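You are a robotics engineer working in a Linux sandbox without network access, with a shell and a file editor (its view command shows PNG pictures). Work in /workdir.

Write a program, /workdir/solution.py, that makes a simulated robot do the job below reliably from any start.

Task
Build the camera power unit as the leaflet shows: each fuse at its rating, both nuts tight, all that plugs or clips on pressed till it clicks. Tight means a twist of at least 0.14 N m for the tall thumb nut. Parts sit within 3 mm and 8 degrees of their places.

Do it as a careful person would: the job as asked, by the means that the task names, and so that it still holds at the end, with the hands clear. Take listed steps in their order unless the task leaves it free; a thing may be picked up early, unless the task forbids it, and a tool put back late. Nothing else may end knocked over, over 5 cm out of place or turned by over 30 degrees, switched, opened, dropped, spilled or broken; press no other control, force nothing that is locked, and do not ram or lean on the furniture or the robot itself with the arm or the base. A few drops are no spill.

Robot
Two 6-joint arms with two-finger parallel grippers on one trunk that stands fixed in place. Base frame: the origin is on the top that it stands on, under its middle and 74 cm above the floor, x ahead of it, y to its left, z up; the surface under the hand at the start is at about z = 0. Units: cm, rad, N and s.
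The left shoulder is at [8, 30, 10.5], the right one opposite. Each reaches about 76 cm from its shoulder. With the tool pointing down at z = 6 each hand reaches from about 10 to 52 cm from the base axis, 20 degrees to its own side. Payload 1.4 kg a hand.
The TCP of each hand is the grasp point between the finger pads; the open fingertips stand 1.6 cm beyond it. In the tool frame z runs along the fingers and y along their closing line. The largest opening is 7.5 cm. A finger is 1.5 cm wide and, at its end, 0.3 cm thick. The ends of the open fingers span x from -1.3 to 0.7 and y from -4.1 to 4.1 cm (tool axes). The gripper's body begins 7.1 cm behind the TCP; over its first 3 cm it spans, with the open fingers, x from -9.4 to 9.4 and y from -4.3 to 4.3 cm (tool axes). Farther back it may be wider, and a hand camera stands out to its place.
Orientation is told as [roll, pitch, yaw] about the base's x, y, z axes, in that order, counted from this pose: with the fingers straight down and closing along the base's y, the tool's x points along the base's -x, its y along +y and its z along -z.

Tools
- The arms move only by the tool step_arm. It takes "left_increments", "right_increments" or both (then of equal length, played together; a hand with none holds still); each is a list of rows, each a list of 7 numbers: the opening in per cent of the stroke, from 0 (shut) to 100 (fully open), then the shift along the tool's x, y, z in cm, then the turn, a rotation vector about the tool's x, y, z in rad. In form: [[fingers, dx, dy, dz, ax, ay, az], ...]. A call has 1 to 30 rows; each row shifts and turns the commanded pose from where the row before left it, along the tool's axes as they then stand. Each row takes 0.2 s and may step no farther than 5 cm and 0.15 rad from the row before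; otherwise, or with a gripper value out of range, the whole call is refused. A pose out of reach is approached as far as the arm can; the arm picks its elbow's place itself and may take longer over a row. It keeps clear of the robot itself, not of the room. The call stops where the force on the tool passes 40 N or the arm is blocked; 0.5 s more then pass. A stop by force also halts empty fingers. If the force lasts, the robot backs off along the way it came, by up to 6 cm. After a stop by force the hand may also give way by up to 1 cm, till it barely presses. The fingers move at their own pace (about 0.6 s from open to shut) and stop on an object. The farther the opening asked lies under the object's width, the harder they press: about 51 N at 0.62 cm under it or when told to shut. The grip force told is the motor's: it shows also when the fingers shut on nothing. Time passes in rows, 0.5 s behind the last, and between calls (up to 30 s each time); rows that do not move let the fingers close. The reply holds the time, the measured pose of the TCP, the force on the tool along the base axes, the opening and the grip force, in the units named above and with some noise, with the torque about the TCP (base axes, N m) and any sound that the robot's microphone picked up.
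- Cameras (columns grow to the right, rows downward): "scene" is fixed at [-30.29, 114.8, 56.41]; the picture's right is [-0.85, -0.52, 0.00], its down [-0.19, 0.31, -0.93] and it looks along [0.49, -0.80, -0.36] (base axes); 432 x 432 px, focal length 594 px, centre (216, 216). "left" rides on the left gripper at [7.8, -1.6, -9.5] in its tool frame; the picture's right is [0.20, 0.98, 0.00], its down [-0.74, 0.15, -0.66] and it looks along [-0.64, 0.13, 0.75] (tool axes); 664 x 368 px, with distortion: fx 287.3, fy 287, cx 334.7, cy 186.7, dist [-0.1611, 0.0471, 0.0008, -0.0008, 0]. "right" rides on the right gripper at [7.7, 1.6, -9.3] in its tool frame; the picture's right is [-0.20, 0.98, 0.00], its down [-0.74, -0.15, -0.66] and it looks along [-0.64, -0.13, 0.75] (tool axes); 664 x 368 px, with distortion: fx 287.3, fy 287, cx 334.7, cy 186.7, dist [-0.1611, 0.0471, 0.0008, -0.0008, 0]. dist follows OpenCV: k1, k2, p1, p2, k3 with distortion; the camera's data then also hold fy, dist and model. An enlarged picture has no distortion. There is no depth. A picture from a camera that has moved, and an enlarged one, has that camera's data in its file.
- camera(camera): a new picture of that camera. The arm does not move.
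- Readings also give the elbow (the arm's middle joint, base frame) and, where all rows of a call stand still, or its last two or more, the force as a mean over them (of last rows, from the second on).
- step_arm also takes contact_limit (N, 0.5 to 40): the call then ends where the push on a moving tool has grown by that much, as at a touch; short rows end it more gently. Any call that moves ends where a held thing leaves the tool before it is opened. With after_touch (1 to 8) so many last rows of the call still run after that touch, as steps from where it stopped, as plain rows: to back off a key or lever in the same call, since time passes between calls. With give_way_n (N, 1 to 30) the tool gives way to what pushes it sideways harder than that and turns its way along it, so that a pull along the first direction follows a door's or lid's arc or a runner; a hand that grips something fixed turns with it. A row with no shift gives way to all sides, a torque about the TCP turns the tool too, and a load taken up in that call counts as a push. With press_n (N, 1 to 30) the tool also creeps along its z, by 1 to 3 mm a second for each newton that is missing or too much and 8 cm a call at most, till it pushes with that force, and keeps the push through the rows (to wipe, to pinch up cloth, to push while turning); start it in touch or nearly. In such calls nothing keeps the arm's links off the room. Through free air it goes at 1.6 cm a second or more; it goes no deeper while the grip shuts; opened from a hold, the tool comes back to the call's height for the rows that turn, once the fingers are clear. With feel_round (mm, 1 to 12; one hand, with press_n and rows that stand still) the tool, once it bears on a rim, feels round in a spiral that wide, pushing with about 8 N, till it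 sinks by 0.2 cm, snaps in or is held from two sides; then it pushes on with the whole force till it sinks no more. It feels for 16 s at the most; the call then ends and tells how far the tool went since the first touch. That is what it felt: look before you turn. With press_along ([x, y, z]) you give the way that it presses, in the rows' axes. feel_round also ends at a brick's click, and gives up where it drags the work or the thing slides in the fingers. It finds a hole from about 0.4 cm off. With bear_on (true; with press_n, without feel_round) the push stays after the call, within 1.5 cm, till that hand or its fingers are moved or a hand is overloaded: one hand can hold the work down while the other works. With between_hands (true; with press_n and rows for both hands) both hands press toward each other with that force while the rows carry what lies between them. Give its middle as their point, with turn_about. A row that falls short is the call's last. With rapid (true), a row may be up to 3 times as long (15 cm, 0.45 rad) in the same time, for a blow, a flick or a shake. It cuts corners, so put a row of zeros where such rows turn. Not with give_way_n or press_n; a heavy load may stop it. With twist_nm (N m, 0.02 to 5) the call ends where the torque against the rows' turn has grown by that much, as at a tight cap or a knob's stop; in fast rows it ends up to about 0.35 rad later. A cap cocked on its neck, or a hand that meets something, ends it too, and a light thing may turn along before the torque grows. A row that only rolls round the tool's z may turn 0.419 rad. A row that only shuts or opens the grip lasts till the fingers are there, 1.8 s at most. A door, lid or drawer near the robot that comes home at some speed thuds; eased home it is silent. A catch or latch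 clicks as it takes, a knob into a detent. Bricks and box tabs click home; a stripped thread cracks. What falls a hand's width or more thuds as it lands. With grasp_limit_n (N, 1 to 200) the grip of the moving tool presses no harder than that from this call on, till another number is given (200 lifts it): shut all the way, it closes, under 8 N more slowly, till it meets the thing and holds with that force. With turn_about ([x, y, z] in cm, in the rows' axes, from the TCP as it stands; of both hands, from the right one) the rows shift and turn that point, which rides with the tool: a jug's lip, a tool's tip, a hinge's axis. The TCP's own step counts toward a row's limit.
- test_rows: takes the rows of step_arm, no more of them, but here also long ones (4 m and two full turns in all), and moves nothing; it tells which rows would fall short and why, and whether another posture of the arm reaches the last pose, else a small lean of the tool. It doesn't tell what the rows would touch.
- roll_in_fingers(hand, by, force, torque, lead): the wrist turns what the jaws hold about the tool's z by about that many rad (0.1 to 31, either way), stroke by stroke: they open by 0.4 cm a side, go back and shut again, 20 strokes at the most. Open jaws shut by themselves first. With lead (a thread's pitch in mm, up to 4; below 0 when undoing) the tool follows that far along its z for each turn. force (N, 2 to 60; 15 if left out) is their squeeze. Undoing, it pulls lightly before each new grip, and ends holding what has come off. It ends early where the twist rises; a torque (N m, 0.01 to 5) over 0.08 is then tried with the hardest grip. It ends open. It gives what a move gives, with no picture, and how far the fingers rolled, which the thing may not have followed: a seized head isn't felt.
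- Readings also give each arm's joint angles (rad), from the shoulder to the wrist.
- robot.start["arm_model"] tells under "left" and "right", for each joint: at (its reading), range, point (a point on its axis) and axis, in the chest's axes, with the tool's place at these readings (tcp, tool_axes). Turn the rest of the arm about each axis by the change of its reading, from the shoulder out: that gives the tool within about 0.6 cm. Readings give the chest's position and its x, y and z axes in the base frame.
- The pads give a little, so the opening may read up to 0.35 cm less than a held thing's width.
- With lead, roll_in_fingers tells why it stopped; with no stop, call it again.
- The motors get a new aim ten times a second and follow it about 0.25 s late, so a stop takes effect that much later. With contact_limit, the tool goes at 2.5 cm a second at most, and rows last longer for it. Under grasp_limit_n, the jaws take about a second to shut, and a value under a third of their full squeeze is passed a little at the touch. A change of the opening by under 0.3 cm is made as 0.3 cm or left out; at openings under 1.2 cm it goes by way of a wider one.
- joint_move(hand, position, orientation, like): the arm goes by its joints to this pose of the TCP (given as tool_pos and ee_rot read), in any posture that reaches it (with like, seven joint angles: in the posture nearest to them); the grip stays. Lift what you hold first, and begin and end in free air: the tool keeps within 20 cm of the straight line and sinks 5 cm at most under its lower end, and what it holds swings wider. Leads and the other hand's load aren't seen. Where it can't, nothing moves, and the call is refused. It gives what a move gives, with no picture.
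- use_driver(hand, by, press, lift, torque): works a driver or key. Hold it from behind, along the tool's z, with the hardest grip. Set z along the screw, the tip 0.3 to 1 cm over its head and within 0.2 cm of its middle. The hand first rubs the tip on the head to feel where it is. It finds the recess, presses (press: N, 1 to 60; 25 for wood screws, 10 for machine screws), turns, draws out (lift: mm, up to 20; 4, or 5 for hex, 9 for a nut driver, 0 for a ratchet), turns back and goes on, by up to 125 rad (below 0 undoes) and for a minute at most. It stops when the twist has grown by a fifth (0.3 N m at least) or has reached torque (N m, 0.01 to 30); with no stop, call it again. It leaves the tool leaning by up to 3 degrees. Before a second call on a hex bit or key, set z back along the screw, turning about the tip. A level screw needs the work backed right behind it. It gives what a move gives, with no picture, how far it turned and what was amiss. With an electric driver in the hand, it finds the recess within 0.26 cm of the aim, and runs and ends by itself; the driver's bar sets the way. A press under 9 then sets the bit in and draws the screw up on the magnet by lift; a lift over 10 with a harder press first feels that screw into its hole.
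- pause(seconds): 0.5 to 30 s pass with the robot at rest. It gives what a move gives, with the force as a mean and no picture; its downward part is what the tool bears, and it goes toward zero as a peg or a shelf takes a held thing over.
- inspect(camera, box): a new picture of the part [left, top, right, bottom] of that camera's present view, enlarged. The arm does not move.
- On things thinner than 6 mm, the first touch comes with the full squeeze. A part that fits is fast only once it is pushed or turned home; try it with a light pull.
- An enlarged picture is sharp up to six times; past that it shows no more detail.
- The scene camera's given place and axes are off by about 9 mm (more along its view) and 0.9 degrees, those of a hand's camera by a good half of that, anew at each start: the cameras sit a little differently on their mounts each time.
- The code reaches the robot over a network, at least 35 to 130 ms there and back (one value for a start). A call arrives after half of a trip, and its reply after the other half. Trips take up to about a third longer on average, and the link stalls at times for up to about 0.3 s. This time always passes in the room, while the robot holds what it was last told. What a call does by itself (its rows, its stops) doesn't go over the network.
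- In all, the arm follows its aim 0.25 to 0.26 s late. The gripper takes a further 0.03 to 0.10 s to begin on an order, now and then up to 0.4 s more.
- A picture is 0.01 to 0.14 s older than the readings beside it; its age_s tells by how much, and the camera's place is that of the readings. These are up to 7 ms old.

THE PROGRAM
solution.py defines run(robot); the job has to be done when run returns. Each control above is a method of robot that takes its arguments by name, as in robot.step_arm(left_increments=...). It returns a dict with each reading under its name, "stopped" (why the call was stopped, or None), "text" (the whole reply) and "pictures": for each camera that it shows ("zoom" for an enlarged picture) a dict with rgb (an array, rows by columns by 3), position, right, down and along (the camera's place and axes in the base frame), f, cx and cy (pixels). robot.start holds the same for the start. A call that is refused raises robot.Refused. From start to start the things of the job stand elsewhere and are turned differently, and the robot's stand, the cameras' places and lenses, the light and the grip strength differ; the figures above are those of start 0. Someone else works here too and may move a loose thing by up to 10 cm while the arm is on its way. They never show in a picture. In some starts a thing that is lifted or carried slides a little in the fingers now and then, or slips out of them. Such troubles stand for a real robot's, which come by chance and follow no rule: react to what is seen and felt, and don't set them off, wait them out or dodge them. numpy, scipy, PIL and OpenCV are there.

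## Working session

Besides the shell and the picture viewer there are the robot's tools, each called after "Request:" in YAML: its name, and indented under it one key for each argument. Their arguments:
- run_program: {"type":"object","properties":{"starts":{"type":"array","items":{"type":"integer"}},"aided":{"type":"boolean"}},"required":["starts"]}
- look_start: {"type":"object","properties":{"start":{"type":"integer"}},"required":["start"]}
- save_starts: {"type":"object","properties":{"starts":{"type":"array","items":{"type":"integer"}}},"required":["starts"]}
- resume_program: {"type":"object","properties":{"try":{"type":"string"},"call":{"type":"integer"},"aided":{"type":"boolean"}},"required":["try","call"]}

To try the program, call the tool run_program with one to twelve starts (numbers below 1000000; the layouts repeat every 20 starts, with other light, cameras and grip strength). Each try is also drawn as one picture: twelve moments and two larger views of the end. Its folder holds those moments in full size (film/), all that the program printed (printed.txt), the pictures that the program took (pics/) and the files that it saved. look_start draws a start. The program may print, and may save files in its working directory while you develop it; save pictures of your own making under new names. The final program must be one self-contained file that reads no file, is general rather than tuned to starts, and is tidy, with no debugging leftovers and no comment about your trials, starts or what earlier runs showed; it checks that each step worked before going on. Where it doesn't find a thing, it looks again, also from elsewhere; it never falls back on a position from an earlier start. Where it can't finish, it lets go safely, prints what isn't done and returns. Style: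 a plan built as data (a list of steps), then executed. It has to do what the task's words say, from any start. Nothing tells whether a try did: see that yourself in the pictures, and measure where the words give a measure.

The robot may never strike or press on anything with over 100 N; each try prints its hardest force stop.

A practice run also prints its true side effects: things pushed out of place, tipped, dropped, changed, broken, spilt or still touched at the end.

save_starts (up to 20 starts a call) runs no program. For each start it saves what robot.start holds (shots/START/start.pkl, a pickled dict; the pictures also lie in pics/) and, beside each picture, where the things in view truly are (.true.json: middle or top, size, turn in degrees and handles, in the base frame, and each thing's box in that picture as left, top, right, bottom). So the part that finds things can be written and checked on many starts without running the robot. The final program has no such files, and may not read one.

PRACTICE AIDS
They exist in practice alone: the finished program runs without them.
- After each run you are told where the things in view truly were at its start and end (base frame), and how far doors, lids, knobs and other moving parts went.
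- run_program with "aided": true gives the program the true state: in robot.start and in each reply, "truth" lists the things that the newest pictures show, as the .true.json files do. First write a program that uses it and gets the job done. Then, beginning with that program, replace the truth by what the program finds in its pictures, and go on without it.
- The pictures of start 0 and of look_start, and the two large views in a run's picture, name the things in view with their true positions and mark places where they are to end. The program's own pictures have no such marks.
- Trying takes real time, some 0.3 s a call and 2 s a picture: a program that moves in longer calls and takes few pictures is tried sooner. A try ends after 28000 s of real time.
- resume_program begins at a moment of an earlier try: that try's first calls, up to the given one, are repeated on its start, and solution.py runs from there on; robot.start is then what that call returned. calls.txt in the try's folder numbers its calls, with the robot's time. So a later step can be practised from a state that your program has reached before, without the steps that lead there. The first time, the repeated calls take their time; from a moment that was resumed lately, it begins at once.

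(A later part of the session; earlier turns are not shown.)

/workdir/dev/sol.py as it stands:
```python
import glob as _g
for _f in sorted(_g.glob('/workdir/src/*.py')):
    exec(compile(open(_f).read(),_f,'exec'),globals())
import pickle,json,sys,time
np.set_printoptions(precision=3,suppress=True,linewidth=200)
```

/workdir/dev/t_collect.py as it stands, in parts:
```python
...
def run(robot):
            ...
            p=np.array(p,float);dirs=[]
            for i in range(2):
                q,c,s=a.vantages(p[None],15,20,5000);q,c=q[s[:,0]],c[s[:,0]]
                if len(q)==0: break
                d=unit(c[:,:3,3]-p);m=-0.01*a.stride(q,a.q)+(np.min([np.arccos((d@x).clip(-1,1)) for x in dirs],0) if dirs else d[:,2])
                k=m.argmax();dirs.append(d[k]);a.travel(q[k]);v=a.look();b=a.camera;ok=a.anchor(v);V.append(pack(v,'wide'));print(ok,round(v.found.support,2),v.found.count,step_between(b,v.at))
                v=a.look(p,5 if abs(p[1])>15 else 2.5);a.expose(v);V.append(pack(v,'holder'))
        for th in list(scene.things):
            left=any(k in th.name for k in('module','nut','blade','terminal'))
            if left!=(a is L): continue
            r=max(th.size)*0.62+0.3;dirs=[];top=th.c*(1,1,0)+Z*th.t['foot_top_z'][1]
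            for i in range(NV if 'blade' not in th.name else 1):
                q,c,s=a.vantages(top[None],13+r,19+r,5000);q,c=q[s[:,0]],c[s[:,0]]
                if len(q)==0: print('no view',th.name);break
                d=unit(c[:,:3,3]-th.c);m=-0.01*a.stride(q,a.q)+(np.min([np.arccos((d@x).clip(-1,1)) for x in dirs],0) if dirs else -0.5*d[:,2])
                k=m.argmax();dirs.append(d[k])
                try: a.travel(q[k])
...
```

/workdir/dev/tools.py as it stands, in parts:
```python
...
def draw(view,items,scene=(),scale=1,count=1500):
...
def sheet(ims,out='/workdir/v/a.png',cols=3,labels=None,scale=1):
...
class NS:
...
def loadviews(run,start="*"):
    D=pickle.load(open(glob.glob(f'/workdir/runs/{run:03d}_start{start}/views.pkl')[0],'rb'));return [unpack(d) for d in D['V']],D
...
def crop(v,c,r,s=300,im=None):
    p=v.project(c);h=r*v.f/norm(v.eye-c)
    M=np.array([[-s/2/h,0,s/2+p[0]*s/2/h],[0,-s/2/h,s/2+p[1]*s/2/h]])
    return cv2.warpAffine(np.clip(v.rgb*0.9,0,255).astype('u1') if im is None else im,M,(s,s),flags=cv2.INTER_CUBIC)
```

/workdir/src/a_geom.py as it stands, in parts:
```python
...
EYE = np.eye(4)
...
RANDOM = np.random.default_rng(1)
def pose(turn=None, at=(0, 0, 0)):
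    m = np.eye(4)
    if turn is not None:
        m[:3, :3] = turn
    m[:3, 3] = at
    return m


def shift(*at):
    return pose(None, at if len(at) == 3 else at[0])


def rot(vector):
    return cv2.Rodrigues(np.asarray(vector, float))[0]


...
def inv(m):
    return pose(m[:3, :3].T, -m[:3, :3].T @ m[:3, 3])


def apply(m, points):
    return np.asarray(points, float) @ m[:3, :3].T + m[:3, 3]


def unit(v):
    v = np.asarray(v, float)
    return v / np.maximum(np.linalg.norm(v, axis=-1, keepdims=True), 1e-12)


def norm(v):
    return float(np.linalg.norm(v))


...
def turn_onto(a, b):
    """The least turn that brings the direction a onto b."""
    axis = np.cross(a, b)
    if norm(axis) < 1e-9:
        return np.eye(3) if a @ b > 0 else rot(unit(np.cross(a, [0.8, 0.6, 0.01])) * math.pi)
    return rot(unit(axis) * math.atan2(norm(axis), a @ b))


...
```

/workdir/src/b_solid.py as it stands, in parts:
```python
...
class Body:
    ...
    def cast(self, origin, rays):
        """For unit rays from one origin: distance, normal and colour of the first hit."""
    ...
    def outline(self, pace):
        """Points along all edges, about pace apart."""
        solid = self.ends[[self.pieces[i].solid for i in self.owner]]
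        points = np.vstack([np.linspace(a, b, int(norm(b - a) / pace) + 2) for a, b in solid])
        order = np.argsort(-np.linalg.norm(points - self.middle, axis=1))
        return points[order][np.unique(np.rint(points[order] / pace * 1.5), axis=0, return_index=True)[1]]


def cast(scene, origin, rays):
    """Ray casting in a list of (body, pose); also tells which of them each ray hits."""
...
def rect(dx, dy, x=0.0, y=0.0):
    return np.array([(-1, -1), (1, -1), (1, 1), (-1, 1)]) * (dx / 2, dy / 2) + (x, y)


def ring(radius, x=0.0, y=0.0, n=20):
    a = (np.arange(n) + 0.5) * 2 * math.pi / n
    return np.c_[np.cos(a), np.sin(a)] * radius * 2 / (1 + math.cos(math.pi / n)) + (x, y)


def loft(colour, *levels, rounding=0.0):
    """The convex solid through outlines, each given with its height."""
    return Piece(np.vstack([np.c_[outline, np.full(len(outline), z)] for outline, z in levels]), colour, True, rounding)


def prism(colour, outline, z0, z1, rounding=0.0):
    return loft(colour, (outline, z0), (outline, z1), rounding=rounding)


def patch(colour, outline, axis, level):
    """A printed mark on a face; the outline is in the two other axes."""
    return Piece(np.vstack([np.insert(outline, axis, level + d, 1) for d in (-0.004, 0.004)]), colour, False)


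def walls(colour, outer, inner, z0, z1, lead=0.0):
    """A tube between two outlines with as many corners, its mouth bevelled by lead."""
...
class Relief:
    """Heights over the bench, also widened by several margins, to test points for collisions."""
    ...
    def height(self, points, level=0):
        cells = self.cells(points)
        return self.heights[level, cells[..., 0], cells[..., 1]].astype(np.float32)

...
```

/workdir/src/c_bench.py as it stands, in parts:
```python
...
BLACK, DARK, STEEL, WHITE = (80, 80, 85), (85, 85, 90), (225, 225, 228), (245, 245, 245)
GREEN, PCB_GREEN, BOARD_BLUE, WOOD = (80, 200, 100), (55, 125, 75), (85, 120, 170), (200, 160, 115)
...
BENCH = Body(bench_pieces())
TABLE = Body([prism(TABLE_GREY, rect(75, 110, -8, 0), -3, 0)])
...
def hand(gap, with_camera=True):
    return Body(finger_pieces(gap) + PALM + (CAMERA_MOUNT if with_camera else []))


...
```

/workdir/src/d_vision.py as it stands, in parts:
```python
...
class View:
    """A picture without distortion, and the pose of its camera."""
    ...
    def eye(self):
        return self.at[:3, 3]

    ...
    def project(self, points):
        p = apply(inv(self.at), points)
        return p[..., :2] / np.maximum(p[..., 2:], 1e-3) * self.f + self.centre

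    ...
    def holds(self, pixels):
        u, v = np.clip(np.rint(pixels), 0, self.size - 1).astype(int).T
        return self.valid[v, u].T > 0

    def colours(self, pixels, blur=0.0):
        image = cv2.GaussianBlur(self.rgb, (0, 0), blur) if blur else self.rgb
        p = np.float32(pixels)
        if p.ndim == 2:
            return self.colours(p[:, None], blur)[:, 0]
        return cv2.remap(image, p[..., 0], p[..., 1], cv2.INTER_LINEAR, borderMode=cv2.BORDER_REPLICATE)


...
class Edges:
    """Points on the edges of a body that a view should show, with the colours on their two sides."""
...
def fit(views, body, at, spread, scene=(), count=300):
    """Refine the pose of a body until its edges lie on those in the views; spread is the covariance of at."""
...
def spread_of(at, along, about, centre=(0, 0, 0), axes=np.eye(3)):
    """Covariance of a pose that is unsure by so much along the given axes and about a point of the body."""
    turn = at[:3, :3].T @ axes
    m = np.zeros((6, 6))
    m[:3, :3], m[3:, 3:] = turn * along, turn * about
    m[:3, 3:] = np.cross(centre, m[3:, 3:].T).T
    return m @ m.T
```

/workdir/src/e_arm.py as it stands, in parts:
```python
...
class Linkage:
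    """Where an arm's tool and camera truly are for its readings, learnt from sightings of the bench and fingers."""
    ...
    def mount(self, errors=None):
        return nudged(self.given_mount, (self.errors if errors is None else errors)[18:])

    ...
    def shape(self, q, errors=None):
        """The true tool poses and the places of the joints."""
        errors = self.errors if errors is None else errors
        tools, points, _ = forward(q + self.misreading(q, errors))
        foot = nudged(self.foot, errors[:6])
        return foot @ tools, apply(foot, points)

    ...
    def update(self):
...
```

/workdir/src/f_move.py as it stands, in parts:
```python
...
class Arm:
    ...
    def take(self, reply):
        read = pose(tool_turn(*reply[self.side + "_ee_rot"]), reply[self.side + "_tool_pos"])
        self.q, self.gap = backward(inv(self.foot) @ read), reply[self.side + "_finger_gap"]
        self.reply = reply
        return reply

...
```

View /workdir/v/p0.png

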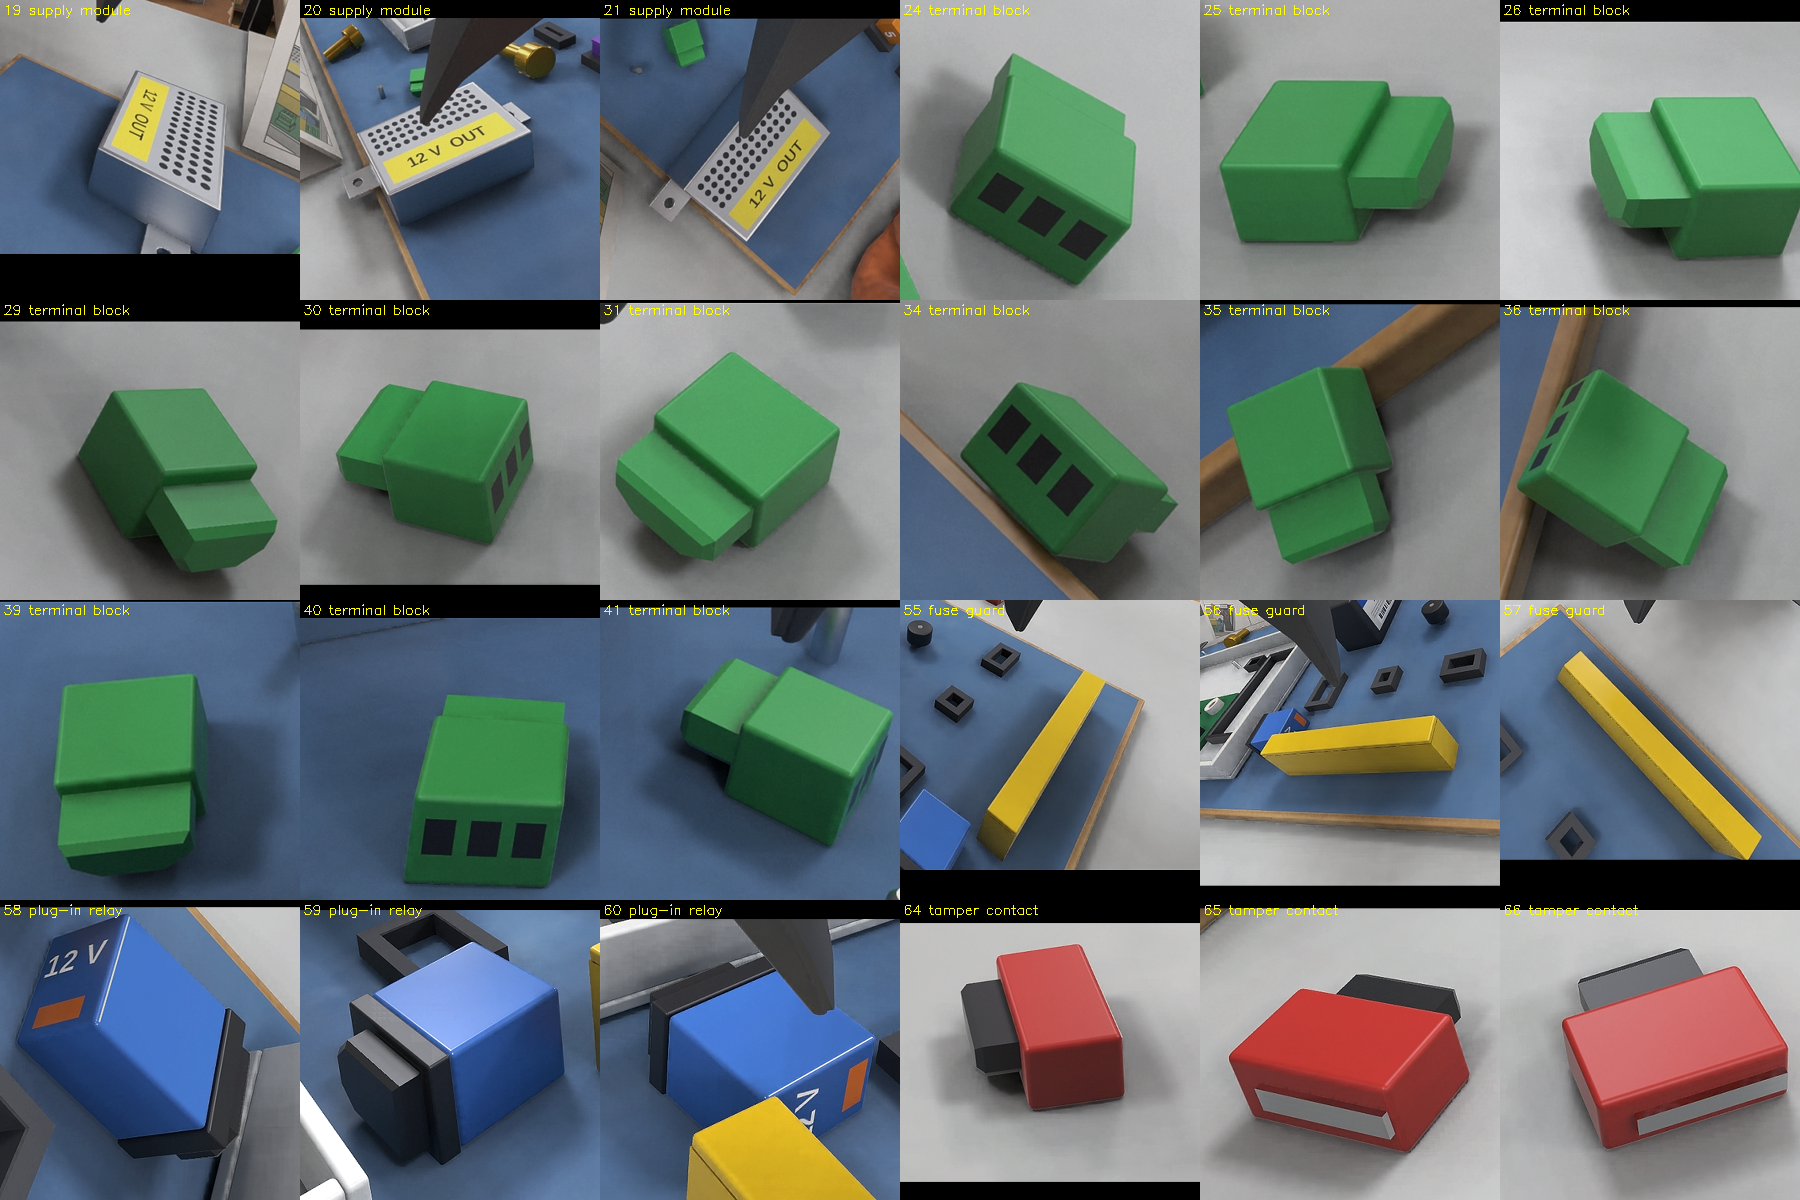

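```bash
cd /workdir && cat > dev/models.py <<'E'
from tools import *
BRASS,YELLOW,BLUE,RED,ORANGE,PURPLE,GREY,INK=(190,140,35),(250,215,45),(70,130,240),(225,55,50),(245,140,60),(140,60,220),(150,155,170),(45,45,50)
def keyed(dx,dy,cut):
    x,y=dx/2,dy/2
    return np.array([(x,y),(x,-y),(cut-x,-y),(-x,cut-y),(-x,y-cut),(cut-x,y)])
def plug(colour,dx,dy,cut,length,lead,lz):
    return loft(colour,(keyed(dx,dy,cut),0),(keyed(dx,dy,cut),lz-length),(keyed(dx-2*lead,dy-2*lead,cut-0.586*lead),-length))
def terminal(P,a=None):
    p=NS(P)
    return Body([prism(GREEN,rect(p.x,p.y),0,p.h,0.07),plug(GREEN,p.px,p.py,p.cut,p.pl,p.lead,p.lz)]+[patch(INK,rect(p.sx,p.sy,p.sc,y*p.sp),2,p.h) for y in(-1,0,1)]
       +[patch(INK,rect(0.3,0.3,y*p.sp,0.5),0,-p.x/2) for y in(-1,0,1)])
def fuse(P,a=PURPLE):
    p=NS(P)
    return Body([prism(a,rect(p.x,p.y),0,p.h-p.lh,0.06),prism(a,rect(p.lx,p.ly),p.h-p.lh,p.h,0.05)]+
      [loft(STEEL,(rect(p.bx,p.by,0,s*p.bc),0),(rect(p.bx,p.by,0,s*p.bc),p.lz-p.bl),(rect(0.04,p.bt,0,s*p.bc),-p.bl)) for s in(1,-1)])
def relay(P,a=None):
    p=NS(P)
    return Body([prism(BLUE,rect(p.x,p.y),p.bh,p.h,0.08),prism(INK,rect(p.bx,p.by),0,p.bh,0.04),plug(INK,p.px,p.py,p.cut,p.pl,p.lead,p.lz),patch(ORANGE,rect(p.mx,p.my,p.mc),2,p.h)])
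def buzzer(P,a=None):
    p=NS(P)
    return Body([prism(INK,ring(p.r,n=24),0,p.h,0.1),loft(STEEL,(ring(p.pr),0),(ring(p.pr),p.lz-p.pl),(ring(p.tr),-p.pl)),patch(GREY,ring(p.dr,n=12),2,p.h)])
def tamper(P,a=None):
    p=NS(P)
    return Body([prism(RED,rect(p.x,p.y),0,p.h,0.08),prism(STEEL,rect(p.sx,p.sy),p.h,p.h+p.sh),plug(INK,p.px,p.py,p.cut,p.pl,p.lead,p.lz)])
def nut(P,a=None):
    p=NS(P)
    return Body([prism(BRASS,ring(p.r,n=24),p.h-p.hh,p.h,0.08),prism(BRASS,ring(p.sr),0,p.h-p.hh,0.04),patch(INK,ring(p.br,n=12),2,0)])
def clip(P,a=None):
    p=NS(P)
    return Body([prism(WHITE,rect(p.x,p.y),0,p.t,0.08)]+[loft(WHITE,(rect(p.lx,p.lt,0,s*p.lc),0),(rect(p.lx,p.lt,0,s*p.lc),p.lz-p.l),(rect(p.lx,p.lt-p.lead,0,s*(p.lc+p.lead/2)),-p.l)) for s in(1,-1)])
def guard(P,a=None):
    p=NS(P)
    return Body([prism(YELLOW,rect(p.x,p.y),p.h-0.3,p.h,0.05)]+walls(YELLOW,rect(p.x,p.y),rect(p.ix,p.iy),0,p.h-0.3,0.001))
def battery(P,a=None):
    p=NS(P)
    return Body([prism(BLACK,rect(p.x,p.y),0,p.h,0.1)]+[patch(c,rect(p.s,p.s,p.sx,s*p.sy),2,p.h) for c,s in((RED,1),(STEEL,-1))]+
      [q for s in (1,-1) for q in (patch(WHITE,rect(p.lx,p.lz1-p.lz0,0,(p.lz0+p.lz1)/2),1,s*p.y/2),patch((40,80,200),rect(p.lx,p.lz2-p.lz1,0,(p.lz2+p.lz1)/2),1,s*p.y/2))])
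def module(P,a=None):
    p=NS(P)
    return Body([prism((200,200,205),rect(p.x,p.y),0,p.h,0.08),patch((250,235,90),rect(p.lx,p.ly,p.lc),2,p.h)]+
      [q for s in(1,-1) for q in(prism((200,200,205),rect(p.tx,p.te-p.y/2,p.tc,s*(p.te+p.y/2)/2),0,p.th),patch(INK,ring(p.hr,p.hx,s*p.hy,12),2,p.th))])
PL=dict(lead=0.1,lz=0.12)
M=dict(terminal=(terminal,dict(x=1.2,y=1.6,h=1.4,px=.8,py=1.5,cut=.3,pl=.9,sx=.45,sy=.34,sc=.15,sp=.5,**PL)),
 fuse=(fuse,dict(x=.5,y=1.8,h=1.25,lh=.18,lx=.6,ly=1.9,bx=.12,by=.52,bc=.46,bl=.65,lz=.12,bt=.42)),
 relay=(relay,dict(x=2.7,y=2.1,h=3.2,bh=.4,bx=2.8,by=2.2,px=2.2,py=1.6,cut=.5,pl=.8,mx=.5,my=1.1,mc=-.85,**PL)),
 buzzer=(buzzer,dict(r=1.05,h=1.2,pr=.4,pl=.8,tr=.3,lz=.15,dr=.2)),
 tamper=(tamper,dict(x=1.2,y=2.8,h=1.4,sx=.4,sy=2.1,sh=.1,px=.8,py=1.8,cut=.28,pl=.8,**PL)),
 nut=(nut,dict(r=1.1,h=3.9,hh=1.2,sr=.5,br=.3)),
 clip=(clip,dict(x=2.4,y=5.1,t=.3,lx=2.4,lt=.3,lc=2.38,l=4.4,lz=.3,lead=.15)),
 guard=(guard,dict(x=1.5,y=13,h=2.9,ix=.95,iy=12.5)),
 battery=(battery,dict(x=9.7,y=4.3,h=5.2,s=.9,sx=3.9,sy=1.2,lx=8,lz0=.7,lz1=3.5,lz2=4.5)),
 module=(module,dict(x=5.1,y=8.3,h=2.8,lx=1.6,ly=7.2,lc=-1.4,tx=1.8,te=5.95,tc=1.2,th=.15,hr=.33,hx=1.2,hy=5.1)))
import os
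if os.path.exists('/workdir/dev/parts.json'):
    for k,P in json.load(open('/workdir/dev/parts.json')).items(): M[k][1].update(P)
COL=dict(purple=PURPLE,red=RED,orange=ORANGE,grey=GREY)
def kind_of(tag):
    for k in('module','terminal','relay','buzzer','tamper','nut','clip','guard','battery','fuse'):
        if k in tag: return k,(COL[tag.split()[0]] if k=='fuse' else None)
E
cat > src/d_vision2.py <<'E'
# ======================================================================== recognising a part in pictures

GOLDEN = math.pi * (3 - math.sqrt(5))


def spiral(count):
    z = 1 - (2 * np.arange(count) + 1) / count
    return np.c_[np.sqrt(1 - z * z) * np.cos(GOLDEN * np.arange(count)), np.sqrt(1 - z * z) * np.sin(GOLDEN * np.arange(count)), z]


SIGHTLINES = spiral(200)


def paint_likeness(seen, paint):
    """How well a colour in the picture agrees with a paint in light or shade, from 0 to 1."""
    a, b = seen.sum(-1, keepdims=True) + 30, paint.sum(-1, keepdims=True) + 30
    hue = (((seen + 10) / a - (paint + 10) / b) ** 2).sum(-1)
    light = np.log(a / b)[..., 0]
    return np.exp(-hue / (2 * 0.09 ** 2) - np.maximum(np.maximum(light - 0.05, -light - 0.7), 0) ** 2 / (2 * 0.25 ** 2))


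class Looks:
    """For each sightline: points spread over the faces of a body that show, and points on its edges that show."""

    FACES, EDGES = 60, 60

    def __init__(self, body):
        self.paints = np.unique([p.colour for p in body.pieces], axis=0)
        order = np.arange(6 * self.FACES * 4)
        disc = np.sqrt((order + 0.5) / len(order))[:, None] * np.c_[np.cos(GOLDEN * order), np.sin(GOLDEN * order)]
        faces, paint, area, edges, along = [], [], [], [], []
        for line in SIGHTLINES:
            away = 14 + 2 * body.radius
            view = View({"rgb": np.zeros((600, 600, 1)), "f": 280 * away / body.radius / 1.1, "cx": 300, "cy": 300},
                        pose(turn_onto(Z, -line), body.middle + away * line), 1)
            rays = view.rays(300 + 280 * disc)
            reach, _, colour = body.cast(view.eye, rays)
            hit = np.flatnonzero(np.isfinite(reach))
            area.append(len(hit) / len(order) * math.pi * (1.1 * body.radius) ** 2)
            hit = hit[np.linspace(0, len(hit) - 1, self.FACES).astype(int)]
            faces.append(view.eye + rays[hit] * reach[hit, None])
            paint.append(np.abs(colour[hit, None] - self.paints).sum(2).argmin(1))
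            shown = Edges(view, body, EYE, [], self.EDGES)
            some = np.linspace(0, len(shown.points) - 1, self.EDGES).astype(int)
            edges.append(shown.points[some])
            along.append(unit(np.diff(body.ends[shown.edge[some]], axis=1)[:, 0]))
        self.paint, self.area, self.along = np.array(paint), np.array(area), np.array(along, np.float32)
        self.points = np.float32(np.concatenate([faces, edges], 1) - body.middle)
        self.area /= self.area.mean()


looks = functools.lru_cache(None)(Looks)


class Clues:
    """A small picture centred on a place, as maps of what speaks for each paint and for edges of each direction."""

    SIZE, BINS = 160, 12

    def __init__(self, view, body, place, reach, scene):
        self.looks, self.eye = looks(body), view.eye
        self.turn = view.at[:3, :3] @ turn_onto(Z, unit(apply(inv(view.at), place)))
        self.scale = self.SIZE / 2 / (1.1 * body.radius + reach)
        self.f = self.scale * norm(place - view.eye)
        grid = np.stack(np.meshgrid(*[np.arange(self.SIZE) - self.SIZE / 2] * 2), -1) / self.f
        rays = unit(np.dstack([grid, np.ones(grid.shape[:2])])) @ self.turn.T
        pixels = view.project(view.eye + rays)
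        seen = view.colours(pixels, max(0.45 * view.f / self.f, 0.4))
        distance, _, behind, which = (x.reshape(*seen.shape[:2], *x.shape[1:]) for x in cast(scene, view.eye, rays.reshape(-1, 3)))
        hidden = (distance < norm(place - view.eye) - body.radius - reach) | ~view.holds(pixels.reshape(-1, 2)).reshape(which.shape)
        usual = paint_likeness(seen, behind) * (which >= 0)
        usual = cv2.dilate(usual, np.ones((3, 3)))
        self.paints = np.float32([np.where(hidden, 0, 1.3 * paint_likeness(seen, p) * (1 - 0.77 * usual) - 0.3)
                                  for p in self.looks.paints])
        level = cv2.GaussianBlur(np.linalg.norm(seen, axis=2), (0, 0), 1) + 30
        dx, dy = (cv2.Sobel(seen, -1, *d) / (4 * level[..., None]) for d in ((1, 0), (0, 1)))
        a, b = (dx * dx - dy * dy).sum(2), 2 * (dx * dy).sum(2)
        strength, heading = np.hypot(a, b), np.arctan2(b, a)
        strength = strength / (strength + 0.09 ** 2) * (cv2.dilate(np.uint8(hidden), np.ones((5, 5))) == 0)
        self.edges = np.float32([strength * np.exp(4 * (np.cos(heading - 2 * math.pi * k / self.BINS) - 1))
                                 for k in range(self.BINS)])

    def soften(self, slack):
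        """Make the maps forgive a pose that is off by about slack cm."""
        width = max(slack * self.scale, 0.7)
        disc = cv2.getStructuringElement(cv2.MORPH_ELLIPSE, (2 * int(width) + 1,) * 2)
        edges = [cv2.GaussianBlur(cv2.dilate(e, disc), (0, 0), 0.6 * width) for e in self.edges]
        usual = cv2.GaussianBlur(np.mean(edges, 0), (0, 0), 2 * width)
        self.maps = np.float32([*(e - 0.7 * usual for e in edges),
                                *(cv2.GaussianBlur(p, (0, 0), 0.5 * width) for p in self.paints)]).ravel()

    def pixels(self, local):
        return local[..., :2] / local[..., 2:] * np.float32(self.f)

    def rate(self, turns, middles):
        """The merit of each turn of the body with each of the places given for its middle."""
        middles = np.float32((middles - self.eye) @ self.turn)
        turns, anchor = np.float32(self.turn.T @ turns), middles.mean(1, keepdims=True)
        line = ((-anchor @ turns)[:, 0] @ np.float32(SIGHTLINES.T)).argmax(1)
        back, faces = turns.transpose(0, 2, 1), self.looks.FACES
        local = self.looks.points[line] @ back + anchor
        along = self.looks.along[line] @ back
        along = along[..., :2] - local[:, faces:, :2] * (along[..., 2:] / local[:, faces:, 2:])
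        bins = np.rint(np.arctan2(along[..., 0], -along[..., 1]) * (self.BINS / math.pi)).astype(int) % self.BINS
        spots = self.pixels(local) + self.SIZE / 2
        shifts = np.rint(self.pixels(middles) - self.pixels(anchor)).astype(np.int32) @ np.int32([1, self.SIZE])
        index = np.clip(np.rint(spots), 0, self.SIZE - 1).astype(np.int32) @ np.int32([1, self.SIZE])
        index += np.c_[self.BINS + self.looks.paint[line], bins] * self.SIZE ** 2
        found = self.maps.take(index[:, None] + shifts[..., None], mode="clip")
        size = self.looks.area[line, None]
        return found[..., :faces].mean(2) * size + 1.6 * found[..., faces:].mean(2) * size ** 0.3


def improve(clues, body, at, along, about, rounds=3):
    """Try poses about at, closer and closer; gives the best one and its merit."""
    turn, middle, cov = at[:3, :3], apply(at, body.middle), np.diag(np.r_[[along] * 3, [about] * 3] ** 2)
    for _ in range(rounds):
        steps = RANDOM.standard_normal((250, 6)) @ np.linalg.cholesky(cov).T
        steps[0] = 0
        turns = Rotation.from_rotvec(steps[:, 3:]).as_matrix() @ turn
        merit = np.mean([c.rate(turns, middle + steps[:, None, :3])[:, 0] for c in clues], 0)
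        best = steps[np.argsort(-merit)[:16]]
        step, cov = best[:4].mean(0), 0.8 * np.cov(best.T) + 0.1 * cov
        turn, middle = rot(step[3:]) @ turn, middle + step[:3]
    return pose(turn, middle) @ shift(-body.middle), merit.max()


def guesses(views, body, turns, place, reach, relief, scenes, count=10):
    """The likeliest different poses of a body that lies within reach of a place, on what the relief holds."""
    clues = [Clues(v, body, place, reach, scene) for v, scene in zip(views, scenes)]
    slack = 0.05 + 0.06 * body.radius
    line = np.arange(-int(reach / slack / 2), int(reach / slack / 2) + 1) * 2 * slack
    offsets = np.array([(x, y, 0) for x in line for y in line if math.hypot(x, y) <= reach + slack]) + place * (1, 1, 0)
    for c in clues:
        c.soften(slack)
    skin, found = body.outline(body.radius / 2.5) - body.middle, []
    for some in np.array_split(turns, len(turns) * len(offsets) // 20000 + 1):
        points = skin @ some.transpose(0, 2, 1)
        points = np.take_along_axis(points, np.argsort(points[..., 2:], 1)[:, :24], 1)
        middles = np.tile(offsets, (len(some), 1, 1))
        middles[..., 2] = (relief.height(points[:, None] + offsets[:, None]) - points[:, None, :, 2]).max(2)
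        merit = np.mean([c.rate(some, middles) for c in clues], 0)
        found += [(m.max(), turn, at[m.argmax()]) for m, turn, at in zip(merit, some, middles)]
    chosen = []
    for _, turn, middle in sorted(found, key=lambda f: -f[0]):
        if len(chosen) == 3 * count:
            break
        if all(np.trace(turn.T @ other[:3, :3]) < 2.7 for other in chosen):
            chosen.append(pose(turn, middle) @ shift(-body.middle))
    for keep, share in ((count, 1.0), (count, 0.4)):
        for c in clues:
            c.soften(slack * share * 0.7)
        better = sorted((improve(clues, body, at, 1.3 * slack * share, 0.12 * share) for at in chosen), key=lambda f: -f[1])
        chosen = [at for at, _ in better[:keep]]
    return better[:count]
E
cat > dev/t_rec.py <<'E'
from models import *
import itertools
def groups(run):
    V,D=loadviews(run);G={}
    for v in V:
        if hasattr(v,'truth'): G.setdefault((v.tag,tuple(v.c)),[]).append(v)
    L={}
    for s,d in D['link'].items():
        L[s]=Linkage.__new__(Linkage);L[s].__dict__.update(d)
    for v in V: v.own=[(hand(round(v.gap,1),False),v.at@inv(L[v.side].mount()))]
    return G
relief=Relief([(BENCH,EYE)])
TURNS=np.array([rot(Z*a)@turn_onto(u,Z) for u in np.vstack([np.eye(3),-np.eye(3),spiral(100)]) for a in np.arange(24)*math.pi/12])
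if __name__=='__main__':
  for run in (12,):
    ims=[];lab=[];out={}
    for (tag,c),vs in groups(run).items():
        if len(sys.argv)>1 and not any(a in tag for a in sys.argv[1:]): continue
        k,a=kind_of(tag);body=M[k][0](M[k][1],a);t0=time.time();looks(body);t1=time.time()
        scenes=[[(BENCH,EYE),(TABLE,EYE),*v.own] for v in vs]
        g=guesses(vs,body,TURNS,np.array(c),0.5+0.1*body.radius,relief,scenes);t2=time.time()
        fs=[fit(vs,body,at,spread_of(at,0.03+0.03*body.radius,0.05,body.middle),[(BENCH,EYE),(TABLE,EYE)]) for at,m in g[:6]];t3=time.time()
        print(tag,np.round([t1-t0,t2-t1,t3-t2],1),np.round([m for _,m in g[:6]],2),np.round([f.support for f in fs],2))
        f=max(zip(fs,g),key=lambda x:x[0].support+x[1][1])[0];print('    ',apply(f.at,body.middle)-c,f.at[2,:3]);out[tag,c]=f.at
        for v in vs:
            ims.append(crop(v,np.array(c),body.radius*1.1+0.2,300,draw(v,[(body,f.at)])[::-1,::-1]));lab.append(tag)
    pickle.dump(out,open(f'/workdir/dev/poses{run}.pkl','wb'))
    for j in range(0,len(ims),24): sheet(ims[j:j+24],f'/workdir/v/r{run}_{j//24}.png',6,lab[j:j+24])
E
rm -f v/*.png; cd dev; python3 t_rec.py
```

```text
supply module [0.4 0.6 0.4] [1.36 0.87 0.87 0.8  0.8  0.79] [0.29 0.21 0.23 0.14 0.17 0.17]
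     [0.039 0.282 0.093] [0.002 0.022 1.   ]
purple blade fuse [0.4 0.3 0.1] [1.49 1.45 1.41 1.37 1.31 1.27] [0.31 0.32 0.36 0.36 0.38 0.38]
     [-0.235  0.042 -0.018] [-1.    -0.01   0.013]
terminal block [0.4 0.7 0.4] [1.49 1.4  1.39 1.39 1.18 1.17] [0.16 0.16 0.15 0.15 0.11 0.11]
     [-0.102  0.075  0.06 ] [ 0.999 -0.043  0.029]
red blade fuse [0.4 0.3 0.2] [1.49 1.38 1.3  1.19 1.18 1.15] [0.31 0.33 0.31 0.07 0.12 0.12]
     [-0.124  0.187  0.038] [-1.    -0.001 -0.003]
terminal block [0.4 0.6 0.4] [1.55 1.55 1.53 1.27 1.14 1.08] [0.16 0.16 0.17 0.19 0.13 0.13]
     [-0.127 -0.019 -0.005] [ 1.    -0.01   0.015]
grey blade fuse [0.4 0.3 0.1] [1.63 1.63 1.62 1.55 1.46 1.31] [0.41 0.41 0.41 0.39 0.41 0.2 ]
     [-0.176 -0.182  0.089] [ 0.999 -0.028  0.017]
terminal block [0.4 0.6 0.4] [1.54 1.4  1.32 1.31 1.17 1.1 ] [0.19 0.18 0.18 0.18 0.19 0.11]
     [-0.236  0.046  0.049] [0.999 0.019 0.027]
orange blade fuse [0.3 0.3 0.1] [1.42 1.27 1.27 1.22 1.19 1.15] [0.33 0.35 0.12 0.08 0.06 0.18]
     [-0.343  0.381  0.39 ] [-0.019  0.008  1.   ]
terminal block [0.4 0.6 0.3] [1.41 1.39 1.38 1.37 1.24 1.22] [0.14 0.14 0.13 0.14 0.11 0.12]
     [0.107 0.081 0.037] [0.998 0.052 0.047]
tall thumb nut [0.3 0.5 0.2] [1.4  1.39 1.38 1.36 1.35 1.35] [0.13 0.13 0.13 0.13 0.13 0.13]
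     [-0.018  0.069 -0.015] [0.025 0.01  1.   ]
tall thumb nut [0.3 0.5 0.3] [1.5  1.49 1.46 1.46 1.46 1.45] [0.11 0.1  0.11 0.11 0.11 0.1 ]
     [0.032 0.252 0.232] [-0.63   0.762  0.148]
standby block battery [0.4 0.5 0.4] [1.32 1.25 1.24 1.24 1.18 1.17] [0.26 0.24 0.23 0.25 0.27 0.25]
     [ 0.043 -0.325  0.223] [-0.006  0.018  1.   ]
fuse guard [0.4 0.5 0.2] [1.85 1.81 1.77 1.76 1.71 1.64] [0.26 0.28 0.28 0.24 0.26 0.26]
     [-0.124 -0.15   0.273] [ 1.    -0.004 -0.01 ]
plug-in relay [0.3 0.5 0.4] [1.   0.91 0.9  0.9  0.85 0.7 ] [0.15 0.14 0.13 0.16 0.14 0.1 ]
     [-0.169 -0.171 -0.05 ] [-0.02  -0.999 -0.03 ]
round buzzer [0.3 0.6 0.2] [1.24 1.23 1.23 1.22 1.22 1.22] [0.13 0.13 0.13 0.13 0.13 0.13]
     [-0.181 -0.241  0.081] [-0.609  0.793  0.026]
tamper contact [0.3 0.6 0.4] [1.15 1.15 1.12 1.11 1.09 1.  ] [0.12 0.15 0.12 0.15 0.12 0.14]
     [ 0.01  -0.319  0.187] [ 1.     0.009 -0.006]
battery clip [0.3 0.5 0.4] [1.21 1.12 1.12 1.01 0.91 0.85] [0.25 0.23 0.23 0.23 0.23 0.18]
     [ 0.077 -0.388 -0.022] [-1.     0.005 -0.01 ]
```

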